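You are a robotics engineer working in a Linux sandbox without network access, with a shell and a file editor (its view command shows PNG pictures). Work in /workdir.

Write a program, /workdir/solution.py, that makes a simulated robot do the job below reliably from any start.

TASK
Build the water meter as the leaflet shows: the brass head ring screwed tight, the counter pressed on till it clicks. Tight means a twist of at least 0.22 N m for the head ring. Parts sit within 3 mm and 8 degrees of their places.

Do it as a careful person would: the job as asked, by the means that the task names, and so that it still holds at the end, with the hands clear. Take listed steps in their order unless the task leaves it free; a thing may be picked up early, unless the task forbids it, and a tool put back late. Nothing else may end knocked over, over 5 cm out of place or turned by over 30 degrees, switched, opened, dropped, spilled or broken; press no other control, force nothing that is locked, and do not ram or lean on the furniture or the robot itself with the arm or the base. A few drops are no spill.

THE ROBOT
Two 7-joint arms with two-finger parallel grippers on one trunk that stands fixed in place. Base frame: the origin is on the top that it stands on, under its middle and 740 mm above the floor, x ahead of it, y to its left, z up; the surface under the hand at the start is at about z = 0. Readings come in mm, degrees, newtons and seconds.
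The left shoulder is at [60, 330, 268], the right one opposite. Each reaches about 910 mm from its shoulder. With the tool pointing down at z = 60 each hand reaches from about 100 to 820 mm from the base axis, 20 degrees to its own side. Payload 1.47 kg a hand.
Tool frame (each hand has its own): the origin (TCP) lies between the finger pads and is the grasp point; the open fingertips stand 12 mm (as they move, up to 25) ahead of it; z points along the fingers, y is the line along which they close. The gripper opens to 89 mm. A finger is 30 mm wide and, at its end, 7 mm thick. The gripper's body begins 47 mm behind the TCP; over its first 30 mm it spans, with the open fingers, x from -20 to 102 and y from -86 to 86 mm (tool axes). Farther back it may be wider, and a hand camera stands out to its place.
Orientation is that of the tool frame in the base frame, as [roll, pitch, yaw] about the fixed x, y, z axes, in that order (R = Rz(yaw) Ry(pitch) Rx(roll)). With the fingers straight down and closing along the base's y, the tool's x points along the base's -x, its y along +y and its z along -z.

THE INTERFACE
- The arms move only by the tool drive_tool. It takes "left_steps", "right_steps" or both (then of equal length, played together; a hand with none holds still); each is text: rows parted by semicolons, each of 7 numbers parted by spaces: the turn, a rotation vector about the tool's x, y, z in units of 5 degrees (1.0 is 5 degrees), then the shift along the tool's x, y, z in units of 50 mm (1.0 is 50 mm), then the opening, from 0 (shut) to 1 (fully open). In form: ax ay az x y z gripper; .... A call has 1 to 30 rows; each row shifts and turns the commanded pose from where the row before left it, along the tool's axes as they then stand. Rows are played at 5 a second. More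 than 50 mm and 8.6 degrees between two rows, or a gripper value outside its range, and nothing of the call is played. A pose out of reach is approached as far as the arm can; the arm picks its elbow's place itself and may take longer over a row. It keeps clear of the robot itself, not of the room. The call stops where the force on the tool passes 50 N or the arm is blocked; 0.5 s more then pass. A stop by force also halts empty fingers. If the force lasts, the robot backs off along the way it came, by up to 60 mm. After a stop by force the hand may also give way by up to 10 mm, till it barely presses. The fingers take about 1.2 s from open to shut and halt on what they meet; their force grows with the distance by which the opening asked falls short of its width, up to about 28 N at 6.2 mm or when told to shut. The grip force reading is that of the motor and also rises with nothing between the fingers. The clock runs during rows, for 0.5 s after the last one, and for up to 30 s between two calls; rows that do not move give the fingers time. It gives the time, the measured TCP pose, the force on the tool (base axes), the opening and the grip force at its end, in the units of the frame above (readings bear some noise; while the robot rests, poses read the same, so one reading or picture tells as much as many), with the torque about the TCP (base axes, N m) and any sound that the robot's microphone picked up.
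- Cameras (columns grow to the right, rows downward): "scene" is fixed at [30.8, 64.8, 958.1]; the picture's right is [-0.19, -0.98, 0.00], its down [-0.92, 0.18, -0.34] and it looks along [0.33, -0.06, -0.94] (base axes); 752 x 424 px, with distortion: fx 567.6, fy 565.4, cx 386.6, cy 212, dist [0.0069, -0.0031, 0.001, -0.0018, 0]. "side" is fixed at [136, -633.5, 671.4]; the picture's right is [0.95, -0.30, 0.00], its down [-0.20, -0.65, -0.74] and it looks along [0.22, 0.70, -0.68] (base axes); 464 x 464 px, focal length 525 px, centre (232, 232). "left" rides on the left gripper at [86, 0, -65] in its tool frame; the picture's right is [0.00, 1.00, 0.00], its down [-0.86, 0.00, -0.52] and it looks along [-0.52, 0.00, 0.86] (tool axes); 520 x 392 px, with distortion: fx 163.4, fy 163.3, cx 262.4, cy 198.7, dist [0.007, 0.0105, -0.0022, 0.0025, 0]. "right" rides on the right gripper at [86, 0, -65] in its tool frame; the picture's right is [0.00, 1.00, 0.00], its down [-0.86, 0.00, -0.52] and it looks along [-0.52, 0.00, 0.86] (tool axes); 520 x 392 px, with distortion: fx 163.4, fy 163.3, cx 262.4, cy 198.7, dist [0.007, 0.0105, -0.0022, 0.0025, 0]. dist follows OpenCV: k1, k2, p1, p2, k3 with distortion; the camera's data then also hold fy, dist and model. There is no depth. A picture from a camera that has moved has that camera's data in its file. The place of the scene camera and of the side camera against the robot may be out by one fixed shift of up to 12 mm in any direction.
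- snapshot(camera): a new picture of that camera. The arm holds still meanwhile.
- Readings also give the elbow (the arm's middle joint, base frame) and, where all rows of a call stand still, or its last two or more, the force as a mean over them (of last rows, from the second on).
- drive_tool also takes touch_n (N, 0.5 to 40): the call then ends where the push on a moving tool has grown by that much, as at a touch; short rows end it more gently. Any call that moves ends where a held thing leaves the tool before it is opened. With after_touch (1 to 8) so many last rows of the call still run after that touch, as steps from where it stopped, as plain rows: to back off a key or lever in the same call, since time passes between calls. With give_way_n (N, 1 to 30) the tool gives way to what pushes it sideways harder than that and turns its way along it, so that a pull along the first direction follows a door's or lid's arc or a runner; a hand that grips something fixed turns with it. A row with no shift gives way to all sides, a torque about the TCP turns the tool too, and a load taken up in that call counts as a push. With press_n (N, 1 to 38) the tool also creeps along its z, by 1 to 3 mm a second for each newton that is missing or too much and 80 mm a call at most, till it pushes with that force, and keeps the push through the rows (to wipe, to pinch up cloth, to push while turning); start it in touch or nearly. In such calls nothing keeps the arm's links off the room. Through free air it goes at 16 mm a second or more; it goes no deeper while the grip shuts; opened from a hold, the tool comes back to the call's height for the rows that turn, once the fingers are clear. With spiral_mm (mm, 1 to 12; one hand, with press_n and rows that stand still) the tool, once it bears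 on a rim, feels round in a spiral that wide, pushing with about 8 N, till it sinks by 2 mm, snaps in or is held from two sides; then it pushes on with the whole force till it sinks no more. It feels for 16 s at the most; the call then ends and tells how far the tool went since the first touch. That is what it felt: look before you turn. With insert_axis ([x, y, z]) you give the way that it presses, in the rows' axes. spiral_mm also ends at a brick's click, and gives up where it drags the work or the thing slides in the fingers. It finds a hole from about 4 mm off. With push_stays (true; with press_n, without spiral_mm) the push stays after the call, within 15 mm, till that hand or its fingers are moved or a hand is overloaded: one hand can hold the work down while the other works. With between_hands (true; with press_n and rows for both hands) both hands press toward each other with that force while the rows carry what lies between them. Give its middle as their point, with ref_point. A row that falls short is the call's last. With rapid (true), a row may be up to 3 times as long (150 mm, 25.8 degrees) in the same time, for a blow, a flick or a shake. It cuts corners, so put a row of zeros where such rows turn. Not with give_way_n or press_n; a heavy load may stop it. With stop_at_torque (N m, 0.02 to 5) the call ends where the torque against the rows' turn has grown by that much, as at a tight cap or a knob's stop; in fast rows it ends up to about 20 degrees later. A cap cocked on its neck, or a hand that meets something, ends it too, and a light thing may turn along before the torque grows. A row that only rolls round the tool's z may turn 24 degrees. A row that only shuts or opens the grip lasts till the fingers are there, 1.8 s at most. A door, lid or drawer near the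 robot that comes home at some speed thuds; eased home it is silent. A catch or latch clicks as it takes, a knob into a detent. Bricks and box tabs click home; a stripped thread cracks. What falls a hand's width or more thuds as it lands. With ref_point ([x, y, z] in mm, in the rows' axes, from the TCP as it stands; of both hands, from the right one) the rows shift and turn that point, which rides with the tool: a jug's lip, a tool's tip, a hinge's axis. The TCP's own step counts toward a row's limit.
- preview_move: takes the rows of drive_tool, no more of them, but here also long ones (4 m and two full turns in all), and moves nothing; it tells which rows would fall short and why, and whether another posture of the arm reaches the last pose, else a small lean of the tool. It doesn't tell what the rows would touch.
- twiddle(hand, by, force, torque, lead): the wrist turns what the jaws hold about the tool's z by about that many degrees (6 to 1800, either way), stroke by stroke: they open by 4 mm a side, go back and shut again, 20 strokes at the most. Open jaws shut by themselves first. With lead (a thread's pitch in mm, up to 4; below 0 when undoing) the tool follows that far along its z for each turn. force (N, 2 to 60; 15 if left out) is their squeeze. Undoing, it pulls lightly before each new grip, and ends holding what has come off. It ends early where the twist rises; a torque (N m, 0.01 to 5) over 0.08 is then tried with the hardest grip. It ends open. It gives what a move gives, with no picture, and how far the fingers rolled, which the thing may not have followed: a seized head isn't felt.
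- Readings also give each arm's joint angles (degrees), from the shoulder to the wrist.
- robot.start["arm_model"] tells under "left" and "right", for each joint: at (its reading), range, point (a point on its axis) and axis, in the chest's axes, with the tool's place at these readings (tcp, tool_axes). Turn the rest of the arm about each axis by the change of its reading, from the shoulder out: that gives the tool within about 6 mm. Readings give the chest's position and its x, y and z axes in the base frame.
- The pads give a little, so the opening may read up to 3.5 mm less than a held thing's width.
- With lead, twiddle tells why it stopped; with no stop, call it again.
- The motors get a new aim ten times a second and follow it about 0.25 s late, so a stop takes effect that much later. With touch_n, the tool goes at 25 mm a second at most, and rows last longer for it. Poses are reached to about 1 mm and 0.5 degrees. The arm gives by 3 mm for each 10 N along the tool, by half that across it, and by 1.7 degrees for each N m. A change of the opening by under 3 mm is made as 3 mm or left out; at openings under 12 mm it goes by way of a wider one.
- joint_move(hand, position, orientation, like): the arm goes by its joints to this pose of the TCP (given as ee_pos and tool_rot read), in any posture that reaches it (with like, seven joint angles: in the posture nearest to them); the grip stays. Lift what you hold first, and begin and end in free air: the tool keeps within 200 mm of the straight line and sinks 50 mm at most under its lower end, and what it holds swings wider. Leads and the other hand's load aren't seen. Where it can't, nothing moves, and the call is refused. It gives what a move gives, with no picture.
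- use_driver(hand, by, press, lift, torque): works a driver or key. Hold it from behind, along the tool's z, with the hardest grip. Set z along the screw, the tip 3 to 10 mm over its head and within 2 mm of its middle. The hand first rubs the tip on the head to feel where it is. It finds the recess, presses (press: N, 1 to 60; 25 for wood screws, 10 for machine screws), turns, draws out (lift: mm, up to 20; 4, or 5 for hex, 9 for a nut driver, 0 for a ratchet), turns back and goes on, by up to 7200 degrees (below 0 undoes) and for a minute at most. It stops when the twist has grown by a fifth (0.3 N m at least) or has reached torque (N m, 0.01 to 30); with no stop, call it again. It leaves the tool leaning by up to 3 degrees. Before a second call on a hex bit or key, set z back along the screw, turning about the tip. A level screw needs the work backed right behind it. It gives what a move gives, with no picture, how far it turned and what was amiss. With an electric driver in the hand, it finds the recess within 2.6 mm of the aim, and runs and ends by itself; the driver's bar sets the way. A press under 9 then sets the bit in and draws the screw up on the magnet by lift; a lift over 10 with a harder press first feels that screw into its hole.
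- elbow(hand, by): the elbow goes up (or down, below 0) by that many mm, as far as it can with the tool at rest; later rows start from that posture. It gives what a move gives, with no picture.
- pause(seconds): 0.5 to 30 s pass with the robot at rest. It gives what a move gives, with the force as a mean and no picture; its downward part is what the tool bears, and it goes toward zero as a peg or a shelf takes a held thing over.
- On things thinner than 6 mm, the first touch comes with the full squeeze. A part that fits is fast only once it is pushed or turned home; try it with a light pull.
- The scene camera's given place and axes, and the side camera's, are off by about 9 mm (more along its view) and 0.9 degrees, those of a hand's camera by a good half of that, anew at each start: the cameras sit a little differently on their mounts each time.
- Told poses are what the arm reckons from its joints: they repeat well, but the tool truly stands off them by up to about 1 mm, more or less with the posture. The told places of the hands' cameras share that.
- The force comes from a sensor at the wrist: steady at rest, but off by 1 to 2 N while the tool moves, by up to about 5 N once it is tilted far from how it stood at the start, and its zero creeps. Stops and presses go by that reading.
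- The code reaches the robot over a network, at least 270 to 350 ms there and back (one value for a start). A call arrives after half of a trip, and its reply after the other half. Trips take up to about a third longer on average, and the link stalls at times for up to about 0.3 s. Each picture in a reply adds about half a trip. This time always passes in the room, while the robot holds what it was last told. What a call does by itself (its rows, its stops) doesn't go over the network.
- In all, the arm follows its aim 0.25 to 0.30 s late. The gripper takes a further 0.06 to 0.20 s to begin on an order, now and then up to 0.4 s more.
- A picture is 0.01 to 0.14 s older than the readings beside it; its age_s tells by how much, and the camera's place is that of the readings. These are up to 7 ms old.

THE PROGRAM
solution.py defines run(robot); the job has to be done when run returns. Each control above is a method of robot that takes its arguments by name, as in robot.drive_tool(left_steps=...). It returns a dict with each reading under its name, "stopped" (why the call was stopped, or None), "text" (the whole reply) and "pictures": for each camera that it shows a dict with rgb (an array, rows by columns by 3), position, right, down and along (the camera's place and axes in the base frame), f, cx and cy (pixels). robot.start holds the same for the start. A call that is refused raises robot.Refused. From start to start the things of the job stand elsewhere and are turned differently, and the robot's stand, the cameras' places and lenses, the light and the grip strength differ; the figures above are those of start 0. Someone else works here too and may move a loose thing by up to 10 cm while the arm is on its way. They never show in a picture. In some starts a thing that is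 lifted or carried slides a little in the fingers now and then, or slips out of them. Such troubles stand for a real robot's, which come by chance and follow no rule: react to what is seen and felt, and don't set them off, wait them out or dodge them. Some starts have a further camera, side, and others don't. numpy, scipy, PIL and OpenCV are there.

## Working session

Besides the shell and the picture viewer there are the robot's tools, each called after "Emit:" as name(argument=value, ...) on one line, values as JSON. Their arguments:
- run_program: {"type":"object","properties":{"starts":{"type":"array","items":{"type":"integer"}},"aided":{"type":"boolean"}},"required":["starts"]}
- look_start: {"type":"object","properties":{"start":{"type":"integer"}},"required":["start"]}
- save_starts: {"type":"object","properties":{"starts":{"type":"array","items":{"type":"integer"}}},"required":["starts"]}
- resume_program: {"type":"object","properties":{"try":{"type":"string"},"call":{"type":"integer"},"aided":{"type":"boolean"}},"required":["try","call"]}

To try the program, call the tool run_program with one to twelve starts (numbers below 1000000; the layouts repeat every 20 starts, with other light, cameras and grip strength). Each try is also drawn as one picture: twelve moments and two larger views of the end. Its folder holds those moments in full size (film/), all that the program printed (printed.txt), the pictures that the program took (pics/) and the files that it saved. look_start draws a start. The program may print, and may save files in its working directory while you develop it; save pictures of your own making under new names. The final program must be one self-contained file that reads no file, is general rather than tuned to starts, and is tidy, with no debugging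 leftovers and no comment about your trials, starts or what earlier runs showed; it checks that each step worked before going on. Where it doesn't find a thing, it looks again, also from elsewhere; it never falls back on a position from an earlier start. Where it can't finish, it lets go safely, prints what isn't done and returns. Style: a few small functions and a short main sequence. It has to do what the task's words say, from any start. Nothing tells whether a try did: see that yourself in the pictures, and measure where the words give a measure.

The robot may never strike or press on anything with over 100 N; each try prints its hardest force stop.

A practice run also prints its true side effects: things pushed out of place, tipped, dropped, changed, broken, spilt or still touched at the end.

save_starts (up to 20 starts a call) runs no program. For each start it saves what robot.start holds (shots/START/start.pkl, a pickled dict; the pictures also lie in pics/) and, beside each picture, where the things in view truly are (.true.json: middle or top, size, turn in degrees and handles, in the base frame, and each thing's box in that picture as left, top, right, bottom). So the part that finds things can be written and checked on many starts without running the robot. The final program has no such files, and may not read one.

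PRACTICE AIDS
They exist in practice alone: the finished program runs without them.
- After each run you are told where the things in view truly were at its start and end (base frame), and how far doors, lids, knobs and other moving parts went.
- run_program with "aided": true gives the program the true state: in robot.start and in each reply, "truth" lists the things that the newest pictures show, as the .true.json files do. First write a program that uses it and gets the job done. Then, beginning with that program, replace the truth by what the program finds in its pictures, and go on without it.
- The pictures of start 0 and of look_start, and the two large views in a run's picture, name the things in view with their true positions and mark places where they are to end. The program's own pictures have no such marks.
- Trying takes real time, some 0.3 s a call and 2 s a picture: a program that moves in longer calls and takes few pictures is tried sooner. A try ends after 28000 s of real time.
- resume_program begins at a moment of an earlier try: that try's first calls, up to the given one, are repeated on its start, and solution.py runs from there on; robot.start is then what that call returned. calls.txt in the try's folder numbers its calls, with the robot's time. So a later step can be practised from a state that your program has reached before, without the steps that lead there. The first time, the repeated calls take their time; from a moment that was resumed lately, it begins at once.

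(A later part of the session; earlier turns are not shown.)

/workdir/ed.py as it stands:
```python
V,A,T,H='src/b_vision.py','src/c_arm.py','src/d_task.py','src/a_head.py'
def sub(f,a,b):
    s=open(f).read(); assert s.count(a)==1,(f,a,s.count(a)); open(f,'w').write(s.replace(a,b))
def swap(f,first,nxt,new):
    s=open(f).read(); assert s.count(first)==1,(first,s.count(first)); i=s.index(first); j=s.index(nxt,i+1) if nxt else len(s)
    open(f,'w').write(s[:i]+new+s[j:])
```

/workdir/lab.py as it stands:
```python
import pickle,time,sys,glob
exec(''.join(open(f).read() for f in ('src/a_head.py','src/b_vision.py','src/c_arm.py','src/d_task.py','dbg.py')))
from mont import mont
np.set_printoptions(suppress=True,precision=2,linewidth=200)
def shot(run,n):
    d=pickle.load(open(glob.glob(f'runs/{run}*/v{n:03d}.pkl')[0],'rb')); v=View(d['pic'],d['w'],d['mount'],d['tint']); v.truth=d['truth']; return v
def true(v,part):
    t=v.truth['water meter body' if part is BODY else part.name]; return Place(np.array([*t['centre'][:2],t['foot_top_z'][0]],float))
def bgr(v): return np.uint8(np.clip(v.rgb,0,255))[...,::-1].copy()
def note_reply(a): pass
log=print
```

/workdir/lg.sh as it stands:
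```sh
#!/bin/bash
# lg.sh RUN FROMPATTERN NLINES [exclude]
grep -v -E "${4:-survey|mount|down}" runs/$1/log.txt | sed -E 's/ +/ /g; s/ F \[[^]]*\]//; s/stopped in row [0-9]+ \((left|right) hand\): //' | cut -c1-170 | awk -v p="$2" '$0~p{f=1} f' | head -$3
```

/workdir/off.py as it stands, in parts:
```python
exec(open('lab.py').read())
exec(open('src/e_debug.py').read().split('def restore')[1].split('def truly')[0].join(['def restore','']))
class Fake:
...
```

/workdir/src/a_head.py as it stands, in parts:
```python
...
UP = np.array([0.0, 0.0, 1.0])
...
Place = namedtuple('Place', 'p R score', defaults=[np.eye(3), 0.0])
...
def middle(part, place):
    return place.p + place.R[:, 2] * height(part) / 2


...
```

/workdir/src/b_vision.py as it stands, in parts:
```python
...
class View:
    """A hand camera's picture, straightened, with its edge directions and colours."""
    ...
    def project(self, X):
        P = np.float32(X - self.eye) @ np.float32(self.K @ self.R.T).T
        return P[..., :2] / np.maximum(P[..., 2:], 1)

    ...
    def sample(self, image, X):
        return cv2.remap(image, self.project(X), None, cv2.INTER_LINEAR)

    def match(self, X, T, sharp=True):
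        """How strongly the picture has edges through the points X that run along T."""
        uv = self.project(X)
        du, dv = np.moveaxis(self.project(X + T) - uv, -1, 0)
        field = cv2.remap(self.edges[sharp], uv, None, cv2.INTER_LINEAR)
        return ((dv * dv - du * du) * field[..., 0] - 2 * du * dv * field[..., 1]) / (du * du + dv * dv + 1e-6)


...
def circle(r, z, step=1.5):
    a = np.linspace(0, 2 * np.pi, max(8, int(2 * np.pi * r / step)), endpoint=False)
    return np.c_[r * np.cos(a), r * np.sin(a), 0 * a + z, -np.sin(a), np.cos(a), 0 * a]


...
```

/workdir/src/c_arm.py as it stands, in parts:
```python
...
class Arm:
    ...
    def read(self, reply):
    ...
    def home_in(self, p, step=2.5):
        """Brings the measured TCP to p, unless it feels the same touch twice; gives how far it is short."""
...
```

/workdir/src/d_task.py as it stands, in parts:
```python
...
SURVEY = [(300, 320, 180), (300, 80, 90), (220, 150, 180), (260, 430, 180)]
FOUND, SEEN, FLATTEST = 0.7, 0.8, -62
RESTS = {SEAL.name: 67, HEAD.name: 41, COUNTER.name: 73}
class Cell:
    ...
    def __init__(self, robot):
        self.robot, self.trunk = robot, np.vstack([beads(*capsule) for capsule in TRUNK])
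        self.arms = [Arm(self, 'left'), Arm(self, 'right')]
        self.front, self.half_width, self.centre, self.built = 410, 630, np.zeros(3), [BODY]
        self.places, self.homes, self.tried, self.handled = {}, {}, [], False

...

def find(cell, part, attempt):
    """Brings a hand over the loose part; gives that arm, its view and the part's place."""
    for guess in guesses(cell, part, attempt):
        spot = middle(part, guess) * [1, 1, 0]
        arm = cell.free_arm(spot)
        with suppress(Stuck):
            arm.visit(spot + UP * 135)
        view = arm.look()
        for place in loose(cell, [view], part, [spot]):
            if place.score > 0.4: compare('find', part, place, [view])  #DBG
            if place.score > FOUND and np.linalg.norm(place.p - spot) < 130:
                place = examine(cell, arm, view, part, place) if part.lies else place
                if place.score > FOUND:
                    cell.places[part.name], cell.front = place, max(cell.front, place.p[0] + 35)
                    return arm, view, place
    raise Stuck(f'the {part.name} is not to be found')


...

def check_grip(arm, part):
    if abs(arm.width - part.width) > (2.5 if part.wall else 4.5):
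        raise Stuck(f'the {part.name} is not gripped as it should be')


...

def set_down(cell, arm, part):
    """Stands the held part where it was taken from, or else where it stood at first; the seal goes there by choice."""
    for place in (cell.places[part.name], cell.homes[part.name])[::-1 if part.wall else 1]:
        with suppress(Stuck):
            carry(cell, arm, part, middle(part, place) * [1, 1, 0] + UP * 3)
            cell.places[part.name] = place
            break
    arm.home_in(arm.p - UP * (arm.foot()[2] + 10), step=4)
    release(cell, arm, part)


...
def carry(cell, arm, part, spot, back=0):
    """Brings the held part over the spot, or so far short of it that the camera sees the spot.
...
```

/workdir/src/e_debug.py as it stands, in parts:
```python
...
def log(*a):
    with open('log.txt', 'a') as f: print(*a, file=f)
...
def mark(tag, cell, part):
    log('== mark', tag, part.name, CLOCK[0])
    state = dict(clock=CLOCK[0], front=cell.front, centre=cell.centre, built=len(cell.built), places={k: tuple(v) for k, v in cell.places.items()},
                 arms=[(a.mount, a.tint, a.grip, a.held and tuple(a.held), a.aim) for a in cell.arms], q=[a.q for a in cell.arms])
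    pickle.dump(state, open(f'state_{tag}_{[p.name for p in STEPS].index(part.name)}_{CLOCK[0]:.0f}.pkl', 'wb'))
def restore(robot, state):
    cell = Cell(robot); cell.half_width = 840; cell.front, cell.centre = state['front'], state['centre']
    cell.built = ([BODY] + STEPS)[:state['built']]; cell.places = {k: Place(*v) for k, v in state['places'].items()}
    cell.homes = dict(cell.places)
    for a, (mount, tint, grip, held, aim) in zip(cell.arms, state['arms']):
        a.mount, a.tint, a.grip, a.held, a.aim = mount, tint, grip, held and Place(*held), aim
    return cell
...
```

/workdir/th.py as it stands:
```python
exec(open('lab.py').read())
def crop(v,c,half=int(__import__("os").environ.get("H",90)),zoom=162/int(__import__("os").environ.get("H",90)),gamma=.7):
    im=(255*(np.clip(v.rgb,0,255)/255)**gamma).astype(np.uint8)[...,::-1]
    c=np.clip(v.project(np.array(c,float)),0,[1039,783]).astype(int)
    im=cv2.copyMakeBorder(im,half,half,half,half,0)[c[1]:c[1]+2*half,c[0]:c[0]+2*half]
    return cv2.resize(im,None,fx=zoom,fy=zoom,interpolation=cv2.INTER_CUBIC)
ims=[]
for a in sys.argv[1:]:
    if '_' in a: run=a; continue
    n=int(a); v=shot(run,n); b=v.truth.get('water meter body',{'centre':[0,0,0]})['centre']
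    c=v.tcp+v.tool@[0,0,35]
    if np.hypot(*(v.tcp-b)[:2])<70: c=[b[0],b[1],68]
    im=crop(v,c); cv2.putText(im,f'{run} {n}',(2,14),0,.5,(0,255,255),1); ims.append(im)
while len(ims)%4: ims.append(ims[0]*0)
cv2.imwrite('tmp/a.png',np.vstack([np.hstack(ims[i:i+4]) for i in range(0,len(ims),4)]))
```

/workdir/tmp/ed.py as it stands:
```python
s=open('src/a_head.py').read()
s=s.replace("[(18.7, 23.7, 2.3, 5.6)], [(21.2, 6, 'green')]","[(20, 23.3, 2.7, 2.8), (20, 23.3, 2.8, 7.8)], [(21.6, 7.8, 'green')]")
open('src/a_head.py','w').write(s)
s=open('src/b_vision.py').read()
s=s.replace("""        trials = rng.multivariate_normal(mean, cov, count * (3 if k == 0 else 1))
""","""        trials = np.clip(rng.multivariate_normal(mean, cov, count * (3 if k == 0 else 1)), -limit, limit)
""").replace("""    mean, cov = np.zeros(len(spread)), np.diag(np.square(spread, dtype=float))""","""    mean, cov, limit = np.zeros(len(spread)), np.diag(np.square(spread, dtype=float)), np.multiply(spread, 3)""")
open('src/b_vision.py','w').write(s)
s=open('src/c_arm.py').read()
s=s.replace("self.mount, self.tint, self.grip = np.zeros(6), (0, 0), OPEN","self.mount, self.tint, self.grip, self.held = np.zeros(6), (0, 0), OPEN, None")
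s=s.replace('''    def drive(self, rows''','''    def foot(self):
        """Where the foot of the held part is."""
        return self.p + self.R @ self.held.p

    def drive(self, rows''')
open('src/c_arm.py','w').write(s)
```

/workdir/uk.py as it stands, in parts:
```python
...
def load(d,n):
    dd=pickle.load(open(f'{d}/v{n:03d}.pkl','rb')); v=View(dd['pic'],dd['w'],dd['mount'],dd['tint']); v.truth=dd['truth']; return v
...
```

Emit:
run_program(starts=[111,113,114,115,116,117,118,119], aided=true)

```text
start 111: the program ran to its end; ended at 724 s after 385 calls; force stops 0; side effects: none; picture: runs/076_start111/film.png
truly, at the start (base frame, mm): water meter body middle [290.0, 9.0, 22.0], turned -165.0 degrees; strainer basket middle [250.0, 194.0, 22.0], turned 69.0 degrees; measuring chamber middle [345.0, 324.0, 26.0], turned -100.0 degrees; impeller middle [204.0, 234.0, 29.0], turned -10.0 degrees; chamber cover middle [329.0, 180.0, 18.0], turned -94.0 degrees; sealing ring middle [240.0, -321.0, 9.0], turned -76.0 degrees; head ring middle [385.0, -365.0, 22.0], turned 18.0 degrees; counter middle [363.0, -234.0, 17.0], turned -63.0 degrees; meter insert tray middle [293.0, 238.0, 6.0], turned -94.0 degrees; water meter leaflet middle [579.0, 24.0, 133.0], turned -90.0 degrees; meter head tray middle [302.0, -296.0, 6.0], turned -78.0 degrees
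truly, at the end (base frame, mm): water meter body middle [290.0, 9.0, 22.0], turned -165.0 degrees; strainer basket middle [290.0, 9.0, 36.0], turned 49.0 degrees; measuring chamber middle [291.0, 9.0, 42.0], turned -150.0 degrees; impeller middle [291.0, 9.0, 50.0], turned 19.0 degrees; chamber cover middle [291.0, 9.0, 70.0], turned -145.0 degrees; sealing ring middle [290.0, 9.0, 48.0], turned 162.0 degrees; head ring middle [290.0, 9.0, 54.0], turned 83.0 degrees; counter middle [291.0, 9.0, 83.0], turned -92.0 degrees; meter head tray middle [302.0, -296.0, 6.0], turned -78.0 degrees; meter insert tray middle [293.0, 238.0, 6.0], turned -94.0 degrees
The meter is built.

start 113: the program ran to its end; ended at 737 s after 385 calls; force stops 0; side effects: none; picture: runs/076_start113/film.png
truly, at the start (base frame, mm): water meter body middle [288.0, -10.0, 22.0], turned -172.0 degrees; strainer basket middle [218.0, 203.0, 22.0], turned 90.0 degrees; measuring chamber middle [239.0, 303.0, 26.0], turned 99.0 degrees; impeller middle [168.0, 189.0, 29.0], turned -26.0 degrees; chamber cover middle [318.0, 132.0, 18.0], turned -139.0 degrees; sealing ring middle [93.0, -230.0, 4.0], turned 150.0 degrees; head ring middle [372.0, -279.0, 22.0], turned 84.0 degrees; counter middle [307.0, -323.0, 17.0], turned -86.0 degrees; water meter leaflet middle [551.0, -18.0, 133.0], turned -91.0 degrees; meter head tray middle [314.0, -280.0, 6.0], turned -86.0 degrees; meter insert tray middle [259.0, 217.0, 6.0], turned -93.0 degrees
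truly, at the end (base frame, mm): water meter body middle [288.0, -10.0, 22.0], turned -172.0 degrees; strainer basket middle [288.0, -9.0, 36.0], turned 60.0 degrees; measuring chamber middle [288.0, -9.0, 42.0], turned 38.0 degrees; impeller middle [287.0, -9.0, 50.0], turned 65.0 degrees; chamber cover middle [288.0, -9.0, 70.0], turned -161.0 degrees; head ring middle [288.0, -10.0, 54.0], turned 51.0 degrees; counter middle [288.0, -9.0, 83.0], turned -47.0 degrees; meter head tray middle [314.0, -280.0, 6.0], turned -86.0 degrees; meter insert tray middle [259.0, 217.0, 6.0], turned -93.0 degrees
The meter is built.

start 114: the program ran to its end; ended at 1092 s after 611 calls; force stops 0; side effects: none; picture: runs/076_start114/film.png
truly, at the start (base frame, mm): water meter body middle [283.0, -121.0, 22.0], turned 146.0 degrees; strainer basket middle [49.0, 81.0, 17.0], turned 10.0 degrees; measuring chamber middle [265.0, 44.0, 26.0], turned -172.0 degrees; impeller middle [230.0, 210.0, 29.0], turned -90.0 degrees; chamber cover middle [272.0, 141.0, 18.0], turned -115.0 degrees; sealing ring middle [184.0, -364.0, 9.0], turned -118.0 degrees; head ring middle [298.0, -381.0, 22.0], turned 166.0 degrees; counter middle [314.0, -463.0, 17.0], turned -61.0 degrees; meter insert tray middle [296.0, 128.0, 6.0], turned -96.0 degrees; water meter leaflet middle [565.0, -146.0, 133.0], turned -89.0 degrees; meter head tray middle [243.0, -370.0, 6.0], turned -88.0 degrees
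truly, at the end (base frame, mm): water meter body middle [283.0, -121.0, 22.0], turned 146.0 degrees; strainer basket middle [283.0, -122.0, 37.0], turned -110.0 degrees; measuring chamber middle [283.0, -121.0, 43.0], turned -163.0 degrees; impeller middle [333.0, -84.0, 20.0], turned 31.0 degrees; chamber cover middle [272.0, 141.0, 18.0], turned -115.0 degrees; sealing ring middle [184.0, -364.0, 9.0], turned -118.0 degrees; head ring middle [298.0, -381.0, 22.0], turned 166.0 degrees; counter middle [314.0, -463.0, 17.0], turned -61.0 degrees; meter head tray middle [243.0, -370.0, 6.0], turned -88.0 degrees; meter insert tray middle [296.0, 128.0, 6.0], turned -96.0 degrees
Setback: the impeller slipped out.
Setback: the impeller has moved.
Setback: the impeller has moved.
Setback: the impeller has moved.
Setback: the impeller is not gripped as it should be.
Setback: the impeller is not gripped as it should be.
Setback: the impeller has moved.
Setback: the fingers met something on the way to the impeller.
Not done: impeller, chamber cover, sealing ring, head ring, counter

start 115: the program ran to its end; ended at 924 s after 484 calls; force stops 0; side effects: none; picture: runs/076_start115/film.png
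truly, at the start (base frame, mm): water meter body middle [342.0, -32.0, 22.0], turned -29.0 degrees; strainer basket middle [103.0, 179.0, 17.0], turned 121.0 degrees; measuring chamber middle [315.0, 324.0, 26.0], turned -21.0 degrees; impeller middle [282.0, 239.0, 29.0], turned 80.0 degrees; chamber cover middle [317.0, 131.0, 18.0], turned 51.0 degrees; sealing ring middle [144.0, -231.0, 4.0], turned 143.0 degrees; head ring middle [393.0, -229.0, 22.0], turned 79.0 degrees; counter middle [314.0, -230.0, 17.0], turned -70.0 degrees; water meter leaflet middle [580.0, -30.0, 133.0], turned -92.0 degrees; meter head tray middle [320.0, -260.0, 6.0], turned -90.0 degrees; meter insert tray middle [334.0, 235.0, 6.0], turned -85.0 degrees
truly, at the end (base frame, mm): water meter body middle [341.0, -32.0, 22.0], turned -29.0 degrees; strainer basket middle [342.0, -32.0, 36.0], turned 131.0 degrees; measuring chamber middle [342.0, -32.0, 42.0], turned 12.0 degrees; impeller middle [342.0, -32.0, 50.0], turned 96.0 degrees; chamber cover middle [341.0, -32.0, 70.0], turned -19.0 degrees; sealing ring middle [341.0, -32.0, 48.0], turned 4.0 degrees; head ring middle [341.0, -32.0, 54.0], turned 60.0 degrees; counter middle [341.0, -32.0, 83.0], turned -51.0 degrees; meter head tray middle [320.0, -260.0, 6.0], turned -90.0 degrees; meter insert tray middle [334.0, 235.0, 6.0], turned -85.0 degrees
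Setback: the chamber cover has moved.
Setback: the head ring slipped out.
The meter is built.

start 116: the program ran to its end; ended at 805 s after 426 calls; force stops 0; side effects: none; picture: runs/076_start116/film.png
truly, at the start (base frame, mm): water meter body middle [228.0, -64.0, 22.0], turned -80.0 degrees; strainer basket middle [121.0, 173.0, 17.0], turned -99.0 degrees; measuring chamber middle [362.0, 243.0, 26.0], turned -165.0 degrees; impeller middle [221.0, 234.0, 29.0], turned -159.0 degrees; chamber cover middle [376.0, 144.0, 18.0], turned -83.0 degrees; sealing ring middle [199.0, -326.0, 9.0], turned -55.0 degrees; head ring middle [286.0, -220.0, 22.0], turned 92.0 degrees; counter middle [348.0, -384.0, 17.0], turned 50.0 degrees; water meter leaflet middle [567.0, -123.0, 133.0], turned -93.0 degrees; meter insert tray middle [296.0, 185.0, 6.0], turned -79.0 degrees; meter head tray middle [262.0, -314.0, 6.0], turned -81.0 degrees
truly, at the end (base frame, mm): water meter body middle [228.0, -63.0, 22.0], turned -80.0 degrees; strainer basket middle [228.0, -63.0, 36.0], turned -50.0 degrees; measuring chamber middle [228.0, -63.0, 42.0], turned 86.0 degrees; impeller middle [227.0, -62.0, 50.0], turned -169.0 degrees; chamber cover middle [228.0, -63.0, 70.0], turned -50.0 degrees; sealing ring middle [228.0, -64.0, 48.0], turned -98.0 degrees; head ring middle [228.0, -63.0, 54.0], turned 28.0 degrees; counter middle [228.0, -63.0, 83.0], turned 90.0 degrees; meter head tray middle [262.0, -314.0, 6.0], turned -81.0 degrees; meter insert tray middle [296.0, 185.0, 6.0], turned -79.0 degrees
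The meter is built.

start 117: the program ran to its end; ended at 708 s after 366 calls; force stops 0; side effects: none; picture: runs/076_start117/film.png
truly, at the start (base frame, mm): water meter body middle [368.0, 7.0, 22.0], turned -177.0 degrees; strainer basket middle [251.0, 149.0, 22.0], turned -122.0 degrees; measuring chamber middle [312.0, 249.0, 26.0], turned 87.0 degrees; impeller middle [106.0, 216.0, 24.0], turned -96.0 degrees; chamber cover middle [440.0, 277.0, 15.0], turned -16.0 degrees; sealing ring middle [280.0, -188.0, 9.0], turned -105.0 degrees; head ring middle [370.0, -233.0, 22.0], turned 10.0 degrees; counter middle [291.0, -292.0, 17.0], turned -105.0 degrees; water meter leaflet middle [606.0, -62.0, 133.0], turned -97.0 degrees; meter insert tray middle [320.0, 220.0, 6.0], turned -90.0 degrees; meter head tray middle [312.0, -254.0, 6.0], turned -105.0 degrees
truly, at the end (base frame, mm): water meter body middle [367.0, 8.0, 22.0], turned -177.0 degrees; strainer basket middle [367.0, 8.0, 36.0], turned -150.0 degrees; measuring chamber middle [366.0, 8.0, 42.0], turned 37.0 degrees; impeller middle [366.0, 9.0, 50.0], turned -65.0 degrees; chamber cover middle [367.0, 8.0, 70.0], turned -98.0 degrees; sealing ring middle [367.0, 8.0, 48.0], turned -153.0 degrees; head ring middle [367.0, 8.0, 54.0], turned 83.0 degrees; counter middle [367.0, 8.0, 83.0], turned -75.0 degrees; meter head tray middle [312.0, -254.0, 6.0], turned -105.0 degrees; meter insert tray middle [320.0, 220.0, 6.0], turned -90.0 degrees
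The meter is built.

start 118: the program ran to its end; ended at 770 s after 404 calls; force stops 0; side effects: none; picture: runs/076_start118/film.png
truly, at the start (base frame, mm): water meter body middle [193.0, -70.0, 22.0], turned 115.0 degrees; strainer basket middle [94.0, 116.0, 17.0], turned -28.0 degrees; measuring chamber middle [314.0, 240.0, 26.0], turned 178.0 degrees; impeller middle [222.0, 172.0, 29.0], turned 20.0 degrees; chamber cover middle [385.0, 39.0, 13.0], turned -164.0 degrees; sealing ring middle [211.0, -286.0, 9.0], turned -82.0 degrees; head ring middle [302.0, -278.0, 22.0], turned -82.0 degrees; counter middle [301.0, -353.0, 17.0], turned -107.0 degrees; water meter leaflet middle [540.0, -15.0, 133.0], turned -88.0 degrees; meter insert tray middle [294.0, 197.0, 6.0], turned -95.0 degrees; meter head tray middle [266.0, -334.0, 6.0], turned -82.0 degrees
truly, at the end (base frame, mm): water meter body middle [193.0, -70.0, 22.0], turned 115.0 degrees; strainer basket middle [193.0, -70.0, 36.0], turned 103.0 degrees; measuring chamber middle [193.0, -70.0, 42.0], turned 139.0 degrees; impeller middle [193.0, -70.0, 50.0], turned -19.0 degrees; chamber cover middle [193.0, -69.0, 70.0], turned 148.0 degrees; sealing ring middle [193.0, -69.0, 48.0], turned -92.0 degrees; head ring middle [193.0, -70.0, 54.0], turned -37.0 degrees; counter middle [193.0, -69.0, 83.0], turned -47.0 degrees; meter head tray middle [266.0, -334.0, 6.0], turned -82.0 degrees; meter insert tray middle [294.0, 197.0, 6.0], turned -95.0 degrees
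Setback: the head ring slipped out.
The meter is built.

start 119: the program ran to its end; ended at 754 s after 383 calls; force stops 0; side effects: none; picture: runs/076_start119/film.png
truly, at the start (base frame, mm): water meter body middle [326.0, -20.0, 22.0], turned 147.0 degrees; strainer basket middle [164.0, 310.0, 22.0], turned 145.0 degrees; measuring chamber middle [359.0, 215.0, 21.0], turned -7.0 degrees; impeller middle [178.0, 231.0, 29.0], turned 24.0 degrees; chamber cover middle [285.0, 139.0, 18.0], turned 84.0 degrees; sealing ring middle [76.0, -188.0, 4.0], turned 31.0 degrees; head ring middle [284.0, -301.0, 22.0], turned -85.0 degrees; counter middle [337.0, -367.0, 17.0], turned -86.0 degrees; water meter leaflet middle [569.0, -122.0, 133.0], turned -89.0 degrees; meter insert tray middle [236.0, 217.0, 6.0], turned -94.0 degrees; meter head tray middle [311.0, -281.0, 6.0], turned -81.0 degrees
truly, at the end (base frame, mm): water meter body middle [326.0, -20.0, 22.0], turned 147.0 degrees; strainer basket middle [326.0, -20.0, 36.0], turned -14.0 degrees; measuring chamber middle [327.0, -19.0, 42.0], turned -8.0 degrees; impeller middle [327.0, -19.0, 50.0], turned -38.0 degrees; chamber cover middle [326.0, -19.0, 70.0], turned 72.0 degrees; sealing ring middle [326.0, -20.0, 48.0], turned 135.0 degrees; head ring middle [326.0, -20.0, 54.0], turned -96.0 degrees; counter middle [326.0, -19.0, 83.0], turned -38.0 degrees; meter head tray middle [311.0, -281.0, 6.0], turned -81.0 degrees; meter insert tray middle [236.0, 217.0, 6.0], turned -94.0 degrees
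The meter is built.
```

```bash
cd /workdir; python sm.py 076; ./lg.sh 076_start114 "build impeller" 90
```

```text
## 076_start111 {'it sank': 2, 'roll': 1080}
   L106 unhook
## 076_start113 {'it sank': 2, 'roll': 1091}
## 076_start114 {}
   L60 * 254.9 left [260.2 -12.7 140.3] w 0.0 LEFT
   L61 the impeller slipped out
   L88 the impeller has moved
   L99 the impeller has moved
   L112 the impeller has moved
   L125 the impeller is not gripped as it should be
   L138 the impeller is not gripped as it should be
   L151 the impeller has moved
   L175 the fingers met something on the way to the impeller
## 076_start115 {'it sank': 3, 'no route': 1, 'roll': 1090}
   L76 the chamber cover has moved
   L115 unhook
   L119 unhook
   L132 the head ring slipped out
## 076_start116 {'it sank': 2, 'roll': 1048}
   L110 unhook
   L115 unhook
## 076_start117 {'it sank': 2, 'roll': 1090}
   L73 v021 tilted chamber c q 1.78 p [436.6 277.4 2.8] t 11 err [-1. 0.2 0.7] tt 12
   L76 v022 tilted chamber c q 1.57 p [436.2 277.6 2.3] t 13 err [-0.9 0.4 0.1] tt 12
## 076_start118 {'it sank': 2, 'roll': 1091}
   L110 * 458.5 right [ 302.4 -278.6 102. ] w 6.6 LEFT
   L111 the head ring slipped out
## 076_start119 {'it sank': 2, 'roll': 1090}
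survey body 1.39@118v000 count 2.02@113v000 head 2.19@113v000 seali 1.57@115v000 chamb 1.49@117v000 impel 0.99@114v000 measu 1.35@119v000 strai 1.05@114v000
find strai 1.49@114v001 measu 0.92@117v007 impel 0.85@114v084 chamb 1.63@117v019 seali 1.33@113v025 head 1.34@113v032 count 1.69@113v039
level strai 1.58@114v004 measu 1.41@119v009 impel 0.89@114v031 chamb 1.19@117v022 seali 1.49@113v028 head 1.79@113v035 count 1.86@113v042
same strai 1.39@111v005 measu 1.34@119v011 impel 1.11@115v017 chamb 1.08@119v023 seali 1.37@113v029 head 0.84@118v046 count 1.42@113v043
meter body 0.87@111v038
seated strai 0.46@115v006 measu 0.54@116v012 impel 0.01@114v017 chamb 0.14@115v022 seali 0.68@113v031 head 0.05@115v044 count 1.1@113v044
== mark build impeller 210.1
v013 find impeller q 1.23 p [230. 209.8 3. ] t 0 err [ 0. -0.2 -2.6] tt 0
approach left tried 1 trouble 1414.0 1947.0 price 1060.0 [-0. 0. -1.] [ -0. -0. -24.89] room [81.4] [113. -93. -65. 158. -68. 102. 53.] 128.0
v015 level impeller q 1.26 p [229.4 210. 2.6] t 0 err [-0.6 0. -3. ] tt 0 [1.16 1.35] 1.01
v016 level impeller q 1.25 p [229.7 209.8 3.6] t 0 err [-0.3 -0.2 -2. ] tt 0 [1.14 1.33 1.37] 1.02
== mark grip impeller 237.1
 posture [ 17. -23. -7. -3. -12. 22. 14.] 1.0
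 posture [ 20. -15. -18. -2. -19. 10. 15.] 1.0
 * 254.9 left [260.2 -12.7 140.3] w 0.0 'the held thing left the tool
STUCK the impeller slipped out
== mark build impeller 254.9
v017 seated impeller q 0.01 p [ 285.8 -120.1 28.3] t 0 err [-49.2 -52.1 41.7] tt 103
v018 find impeller q 1.02 p [318.8 -50.1 16.8] t 96 err [-1.7 -0.3 4.2] tt 103
v021 rests impeller q 0.86 p [319.9 -49.8 16.2] t 103 err [-1. 0.4 0.8] tt 103 4 [ 0.6 -0.76 -0.23]
approach left tried 8 trouble 1580.0 4080.0 price 1235.0 [ 0.05 -0.07 -1. ] [ -0. -0. -17.03] room [94.29] [137. 38. -86. 137. 54. 49. -38.] 65.0
v023 level impeller q 0.95 p [320.3 -50.1 17.4] t 103 err [-0.6 0. 2.1] tt 103 [0.92 1.03] 1.0
 * 307.7 left [330.8 -62.5 39.4] w 40.0 "touch
 * 310.5 left [330.6 -63.6 39.6] w 40.0 "touch
 * 313.2 left [330.8 -63.2 39.6] w 40.0 "touch
v024 level impeller q 0.93 p [320.2 -50.2 17.1] t 103 err [-0.7 -0.1 1.7] tt 103 [0.91 1.02 0.94] 1.01
== mark grip impeller 315.9
 posture [ 6. -19. -2. 2. -13. -17. 6.] 1.0
 posture [ 5. -21. -1. -0. -7. -19. -2.] 0.0
 posture [ -5. -13. 7. -0. -7. -12. -3.] 0.0
 * 338.5 left [344.2 -43.8 34.7] w 24.4 "touch
 * 341.3 left [343.9 -43.7 34.7] w 24.4 "touch
 true release ([334.0, -70.0, 24.0], [-4.0, 52.0], 46) tcp [344.1 -43.7 34.7] w 24.4 27.3
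v025 find impeller q 1.03 p [338.8 -51.6 12.4] t 93 err [ 2.9 2.4 -6. ] tt 74
v028 rests impeller q 0.77 p [339.1 -55.2 10.9] t 75 err [-0.2 0.4 -0. ] tt 74 4 [-0.31 -0.92 0.26]
approach left tried 2 trouble 710.0 3710.0 price 374.0 [ 0.14 0.4 -0.91] [ -0. -0. -18.13] room [49.88] [121. 38. -66. 117. 16. 63. -62.] 69.0
v030 level impeller q 1.03 p [339.3 -55.2 10.8] t 75 err [-0. 0.4 -0.1] tt 74 [1.13 1.01] 1.02
 * 398.7 left [331. -80.4 42.1] w 40.8 "touch
 * 401.4 left [331.1 -80.4 42.1] w 40.8 "touch
v031 level impeller q 0.89 p [339. -55.3 11.3] t 75 err [-0.3 0.3 0.3] tt 74 [1.13 1. 0.72] 1.01
STUCK the impeller has moved
== mark build impeller 407.8
v032 seated impeller q 0.01 p [ 285.8 -124.1 21.5] t 0 err [-46.2 -47.1 27.9] tt 74
v033 find impeller q 0.99 p [345.7 -57.3 21.3] t 96 err [ 1.7 -0.2 1.7] tt 74
v036 rests impeller q 0.82 p [339.2 -55.6 9.6] t 73 err [-0.2 0.3 -0.4] tt 74 4 [-0.32 -0.9 0.3 ]
approach left tried 2 trouble 2007.0 4507.0 price 1675.0 [ 0.14 0.4 -0.91] [ -0. -0. -17.53] room [50.51] [ 98. 22. -39. 118. -6. 61. -46.] 72.0
v038 level impeller q 1.05 p [339.3 -55.7 9.7] t 73 err [-0.1 0.2 -0.4] tt 74 [1.19 0.88] 1.01
 * 456.2 left [330.8 -79.6 42.1] w 40.4 "touch
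 * 459.2 left [330.9 -79.6 42.1] w 40.4 "touch
v039 level impeller q 0.92 p [339.2 -55.7 9.7] t 73 err [-0.1 0.2 -0.4] tt 74 [1.19 0.88 0.7 ] 1.02
STUCK the impeller has moved
== mark build impeller 465.5
v040 seated impeller q 0.01 p [ 284.3 -118.3 28.2] t 0 err [-47.7 -41.3 34.6] tt 74
v041 find impeller q 0.89 p [350.5 -55.5 28.8] t 104 err [5.2 3.2 6.2] tt 74
v044 rests impeller q 0.76 p [339.1 -55.9 10.8] t 74 err [-0.2 -0.2 0.1] tt 74 4 [-0.31 -0.91 0.27]
approach left tried 2 trouble 2691.0 4691.0 price 2359.0 [ 0.14 0.4 -0.91] [ -0. -0. -17.94] room [50.38] [ 64. 18. -1. 117. -20. 64. -35.] 73.0
v046 level impeller q 1.06 p [339.3 -55.4 11.1] t 74 err [0. 0.3 0.4] tt 74 [1.2 1. ] 1.01
 * 581.6 left [331.2 -79.5 42.1] w 40.0 "touch
 * 584.4 left [331.3 -79.6 42.1] w 40.0 "touch
v047 level impeller q 0.93 p [339.4 -55.1 10.5] t 74 err [ 0.1 0.6 -0.1] tt 74 [1.19 0.98 0.73] 1.02
STUCK the impeller has moved
== mark build impeller 590.6
v048 seated impeller q 0.01 p [ 283.6 -118.2 28.2] t 0 err [-48.4 -41.2 34.6] tt 74
v049 find impeller q 0.99 p [344.9 -57.5 20.1] t 100 err [ 0.1 0.4 -1. ] tt 74
v052 rests impeller q 0.79 p [339.3 -56. 10.2] t 73 err [ 0. -0.2 -0.1] tt 74 4 [-0.31 -0.91 0.29]
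approach left tried 3 trouble 3022.0 4522.0 price 2661.0 [ 0.08 0.24 -0.97] [ -0. -0. -15.2] room [68.13] [ 51. 13. 7. 124. -16. 54. -40.] 71.0
v054 level impeller q 1.09 p [339.3 -55.6 10.4] t 73 err [0.1 0.2 0. ] tt 74 [1.18 1.04] 1.01
 * 641.2 left [332. -76.8 41.4] w 40.0 "touch
 * 644.0 left [332.1 -76.9 41.3] w 40.0 "touch
v055 level impeller q 1.01 p [339.2 -55.7 10.4] t 73 err [-0. 0.1 0.1] tt 74 [1.18 1.04 0.85] 1.02
== mark grip impeller 646.9
 true release ([332.0, -77.0, 17.0], [-5.0, 39.0], 74) tcp [332.6 -77.8 43.2] w 13.6 27.8
STUCK the impeller is not gripped as it should be
== mark build impeller 657.4
v056 seated impeller q 0.01 p [ 285.4 -119.4 29.9] t 0 err [-46.6 -42.4 36.3] tt 74
v057 find impeller q 0.95 p [337. -85.7 44.8] t 160 err [-1.8 -4.7 5.7] tt 74
v060 rests impeller q 0.82 p [340.1 -54.9 10.8] t 75 err [ 0.7 0.7 -0.3] tt 74 4 [-0.32 -0.91 0.25]
approach left tried 2 trouble 3030.0 4030.0 price 2691.0 [ 0.14 0.4 -0.91] [ -0. -0. -18.25] room [50.78] [ 53. 18. 10. 117. -23. 65. -33.] 74.0
v062 level impeller q 1.05 p [340.4 -55.4 11.5] t 75 err [1. 0.2 0.4] tt 74 [1.17 0.99] 1.06
 * 708.9 left [332.1 -80.2 42.3] w 40.4 "touch
 * 711.6 left [332.2 -80.2 42.3] w 40.4 "touch
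v063 level impeller q 0.95 p [340.3 -55.2 11.3] t 75 err [0.9 0.4 0.2] tt 74 [1.17 0.97 0.82] 1.03
== mark grip impeller 714.4
 true release ([333.0, -77.0, 17.0], [-5.0, 39.0], 74) tcp [331.9 -80.3 43.1] w 13.6 28.0
STUCK the impeller is not gripped as it should be
== mark build impeller 724.3
v064 seated impeller q 0.01 p [ 285.1 -119.2 30.2] t 0 err [-47.9 -43.2 36.6] tt 75
v065 find impeller q 0.93 p [347.5 -55.6 21. ] t 93 err [3. 0. 2.7] tt 75
v068 rests impeller q 0.81 p [341.2 -54. 10.6] t 75 err [ 0.8 0.6 -0.5] tt 75 4 [-0.32 -0.91 0.25]
approach left tried 2 trouble 4068.0 4568.0 price 3726.0 [ 0.14 0.4 -0.91] [ -0. -0. -18.23] room [50.06] [ 45. 19. 18. 117. -26. 66. -31.] 77.0
v070 level impeller q 1.14 p [341.1 -54.2 11.7] t 75 err [0.6 0.4 0.6] tt 75 [1.28 1.04] 1.01
 * 835.6 left [332.6 -79.1 42.4] w 39.6 "touch
 * 838.5 left [332.7 -79.1 42.4] w 40.0 "touch
v071 level impeller q 0.96 p [341.1 -53.9 11. ] t 75 err [ 0.7 0.7 -0.1] tt 75 [1.28 1.04 0.79] 1.03
STUCK the impeller has moved
== mark build impeller 844.9
```

```bash
cd /workdir; H=130 python th.py 076_start114 18 22 24 25 26 29 31 55
```

```text
(no output)
```

View /workdir/tmp/a.png

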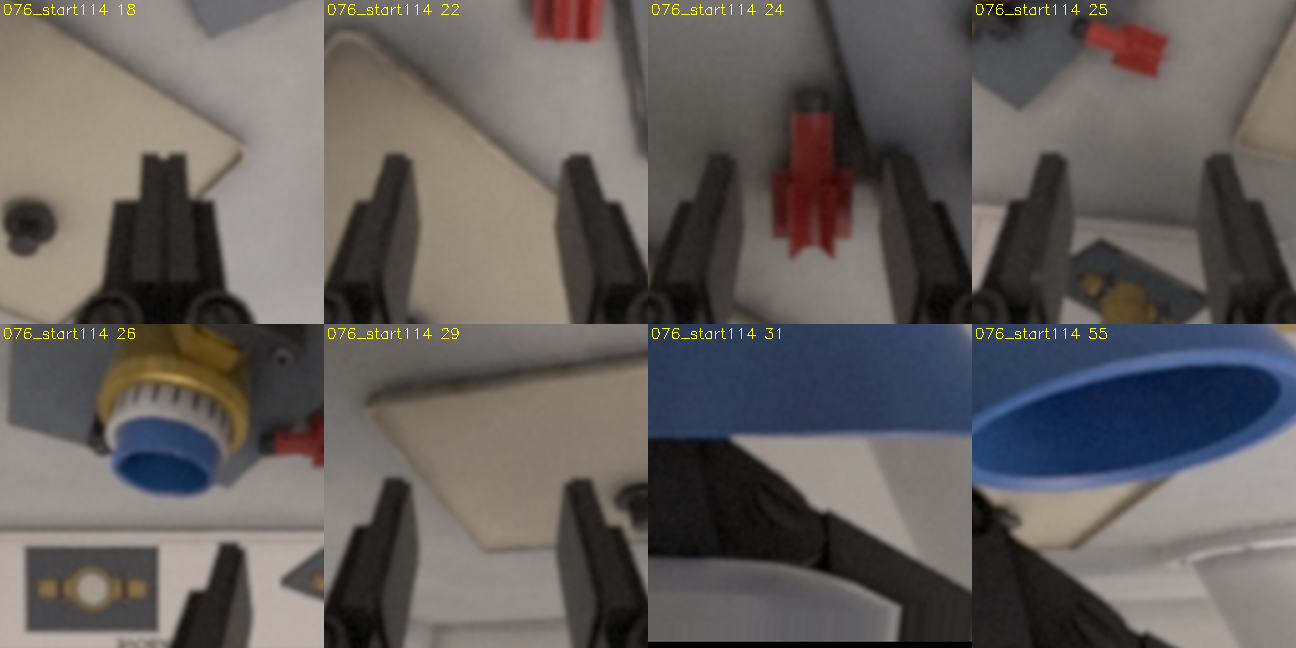

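```bash
cd /workdir; grep -H -B3 "has moved" runs/0[5-7]*/log.txt | grep level | sed -E 's/ +/ /g; s/runs\///; s/\/log.txt//' | cut -c1-140; ./lg.sh 076_start115 "build chamber cover" 16
```

```text
053_start5-v024 level sealing r q 0.52 p [295.7 -70.5 -4.5] t 0 err [ 26.7 -0.5 -64.6] tt 31 [1.25 0.78] 1.84
056_start4-v023 level chamber c q 0.37 p [222.4 -78.5 10.3] t 0 err [ -77.6 -202.5 5.4] tt 0 [0.55 0.42] 1.35
058_start8-v009 level measuring q 0.69 p [358.5 260.4 -4.5] t 0 err [18.5 91.4 -9.6] tt 0 [1.23 0.15] 1.17
059_start15-v034 level head ring q 0.26 p [ 395.2 -227.7 -4.5] t 0 err [21.2 95.3 -9.4] tt 0 [0.28 0.24] 1.08
059_start16-v016 level impeller q 1.29 p [221.3 235.9 3.3] t 0 err [ 0.3 1.9 -2.3] tt 0 [0.74 1.69 1.63] 1.13
066_start4-v011 level measuring q 2.14 p [274.6 215. 4.7] t 0 err [-0.4 1. -0.4] tt 0 [2.18 2.14] 1.01
066_start4-v012 level measuring q 1.49 p [273.9 215.5 3.9] t 0 err [ -0.1 -67.5 -1.2] tt 0 [2.22 2.12 0.26] 1.02
072_start11-v009 level measuring q 1.77 p [344.8 324.5 4.9] t 0 err [-0.2 0.5 -0.2] tt 0 [1.74 1.64] 1.0
072_start11-v010 level measuring q 1.25 p [344.8 324.5 4.9] t 0 err [44.8 29.5 -0.2] tt 0 [1.74 1.63 0.22] 1.0
072_start11-v042 level impeller q 1.13 p [204.2 236.6 4.9] t 0 err [-0.8 0.6 -0.7] tt 0 [0.69 1.63] 1.13
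073_start103-v026 level chamber c q 0.96 p [393.4 5. 5.6] t 0 err [ 35.4 -71. 0.7] tt 0 [1.75 0.18] 0.97
073_start104-v009 level measuring q 1.76 p [275.4 213.2 4.8] t 0 err [ 0.4 -0.8 -0.3] tt 0 [1.49 1.87] 1.01
073_start104-v010 level measuring q 1.21 p [275.4 213.2 4.8] t 0 err [-38.6 -60.8 -0.3] tt 0 [1.5 1.86 0.13] 1.01
074_start108-v021 level chamber c q 2.25 p [423.4 144.1 5.3] t 0 err [-0.6 0.1 0.4] tt 0 [1.99 2.63] 1.06
074_start108-v022 level chamber c q 1.58 p [423.5 144.3 4.9] t 0 err [ 37.5 -72.7 0. ] tt 0 [1.93 2.63 0.18] 1.03
074_start11-v017 level measuring q 0.45 p [276.3 76.7 20.2] t 67 err [-3.1 4. -6.7] tt 0 [0.45 0.72] 1.86
074_start11-v049 level head ring q 0.28 p [ 390.1 -368.4 5.8] t 0 err [ 87.1 -32.4 0.9] tt 0 [0.31 0.41] 1.37
076_start114-v031 level impeller q 0.89 p [339. -55.3 11.3] t 75 err [-0.3 0.3 0.3] tt 74 [1.13 1. 0.72] 1.01
076_start114-v039 level impeller q 0.92 p [339.2 -55.7 9.7] t 73 err [-0.1 0.2 -0.4] tt 74 [1.19 0.88 0.7 ] 1.02
076_start114-v047 level impeller q 0.93 p [339.4 -55.1 10.5] t 74 err [ 0.1 0.6 -0.1] tt 74 [1.19 0.98 0.73] 1.02
076_start114-v071 level impeller q 0.96 p [341.1 -53.9 11. ] t 75 err [ 0.7 0.7 -0.1] tt 75 [1.28 1.04 0.79] 1.03
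076_start115-v021 level chamber c q 1.32 p [317.5 131.3 4.3] t 0 err [-72.5 -40.7 -0.6] tt 0 [2.5 0.2] 1.0
== mark build chamber cover 295.9
v019 find chamber c q 1.93 p [316.2 132.2 3. ] t 0 err [-0.8 1.2 -1.9] tt 0
approach left tried 1 trouble 998.0 1198.0 price 548.0 [ 0. 0. -1.] [ -0. -0. -24.99] room [94.42] [ 57. -32. -24. 166. -17. 45. -42.] 51.0
v021 level chamber c q 1.32 p [317.5 131.3 4.3] t 0 err [-72.5 -40.7 -0.6] tt 0 [2.5 0.2] 1.0
STUCK the chamber cover has moved
== mark build chamber cover 312.6
v022 seated chamber c q 0.14 p [341.7 -29.7 59.1] t 0 err [ -48.3 -201.7 54.2] tt 0
v023 find chamber c q 1.65 p [390.3 173.2 3. ] t 0 err [ 0.3 1.2 -1.9] tt 0
approach left tried 1 trouble 761.0 1310.0 price 313.0 [-0. -0. -1.] [ -0. -0. -24.99] room [111.38] [ 51. -17. -21. 156. -9. 40. 88.] 35.0
v025 level chamber c q 1.99 p [390.5 172.4 5.4] t 0 err [0.5 0.4 0.5] tt 0 [1.95 2.07] 1.0
v026 level chamber c q 1.82 p [390.5 172.3 5.3] t 0 err [0.5 0.3 0.4] tt 0 [1.94 2.07 1.48] 1.0
== mark grip chamber cover 345.4
v027 same chamber c q 1.20 p [304.3 -27.1 87.7] t 0 err [ 1.3 -1.1 0.8] tt 0
v027 slid chamber c q 1.28 p [303.8 -26.7 87.7] t 0 err [ 0.8 -0.7 0.8] tt 0
v027 meter body q 0.97 p [342.6 -32.6 0. ] t 0 err [ 0.6 -0.6 0. ] tt 0
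== mark lower chamber cover 363.0
```

```bash
cd /workdir; cat > e1.py <<'E'
from ed import *
sub(T,"FOUND, SEEN, FLATTEST = 0.7, 0.8, -62","FOUND, SEEN, FLATTEST = 0.7, 0.58, -62")
sub(T,"self.places, self.homes, self.tried, self.handled = {}, {}, [], False","self.places, self.bare, self.tried, self.handled = {}, None, [], False")
sub(T,"    cell.homes = dict(cell.places)\n","")
sub(T,'''def find(cell''','''def bare_spot(cell, arm, view):
    """A spot in easy reach, away from the meter, where the picture shows nothing but the table or a tray's floor."""
    handy = np.array([280, cell.centre[1] + 200 * arm.outward, 3])
    spots = handy + list(product(range(-120, 121, 12), range(-240, 241, 12), [0]))
    X = spots[:, None] + np.vstack([circle(r, 0, 4)[:, :3] for r in range(5, 50, 5)])
    busy = np.linalg.norm(view.sample(view.edges[0], X), axis=-1) + 1 - view.sample(view.free, X)
    near_meter = np.linalg.norm(spots - cell.centre, axis=1) < 135
    return spots[np.argmin(2000 * (busy.mean(1) + near_meter) + np.linalg.norm(spots - handy, axis=1))]


def find(cell''')
sub(T,'''max(cell.front, place.p[0] + 35)
                    return''','''max(cell.front, place.p[0] + 35)
                    cell.bare = bare_spot(cell, arm, view)
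                    return''')
swap(T,"def set_down","    arm.home_in(arm.p - UP * (arm.foot",'''def set_down(cell, arm, part):
    """Stands the held part on the bare spot, or else where it was taken from."""
    for spot in (cell.bare, middle(part, cell.places[part.name]) * [1, 1, 0] + UP * 3):
        with suppress(Stuck):
            carry(cell, arm, part, spot)
            cell.places[part.name] = Place(spot, score=1)
            break
''')
sub(T,'''def check_grip(arm, part):
    if abs(arm.width - part.width) > (2.5 if part.wall else 4.5):
''','''def check_grip(arm, part):
    """Any hold will do for a toppled part; the others have to read their own width."""
    if abs(arm.width - part.width) > (part.width - 5 if part.lies else 2.5 if part.wall else 4.5):
''')
sub('src/e_debug.py',"    cell.homes = dict(cell.places)\n","    cell.bare = state.get('bare', np.array([250, 150, 3.]))\n")
sub('src/e_debug.py',"front=cell.front, centre","front=cell.front, bare=cell.bare, centre")
E
python e1.py; cat > t5.py <<'E'
exec(open('lab.py').read())
import re,types
ims=[]
for run in ('076_start114','076_start115','076_start118'):
  for l in open(f'runs/{run}/log.txt'):
    m=re.match(r'v(\d+) find',l)
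    if not m or len(ims)>=(4 if '114' in run else 8 if '115' in run else 12): continue
    if '114' in run and int(m[1])<18: continue
    if '114' not in run and int(m[1])<13: continue
    d=pickle.load(open(f'runs/{run}/v{m[1]}.pkl','rb')); v=View(d['pic'],d['w'],d['mount'],d['tint'])
    c={'114':[283,-121,0],'115':[342,-32,0],'118':[193,-70,0]}[run[-3:]]
    t0=time.time(); s=bare_spot(types.SimpleNamespace(centre=np.array(c,float)),types.SimpleNamespace(outward=1 if d['side']=='left' else -1),v); print(run,m[1],s,round(time.time()-t0,2))
    im=bgr(v)
    for u in v.project(circle(45,0,3)[:,:3]+s): cv2.circle(im,tuple(np.int32(u)),2,(0,255,0),-1)
    ims.append(cv2.resize(im,(390,294),interpolation=cv2.INTER_AREA))
cv2.imwrite('tmp/a.png',np.vstack([np.hstack(ims[i:i+4]) for i in range(0,12,4)]))
E
python t5.py
```

```text
076_start114 018 [292.  67.   3.] 0.03
076_start114 025 [292.  67.   3.] 0.03
076_start114 033 [328.  67.   3.] 0.03
076_start114 041 [280.  67.   3.] 0.03
076_start115 013 [364. 192.   3.] 0.03
076_start115 019 [364. 192.   3.] 0.03
076_start115 023 [304. 168.   3.] 0.03
076_start115 029 [184. -76.   3.] 0.02
076_start118 013 [304. 130.   3.] 0.02
076_start118 019 [328. 190.   3.] 0.02
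076_start118 025 [ 220. -366.    3.] 0.03
076_start118 032 [ 220. -282.    3.] 0.03
```

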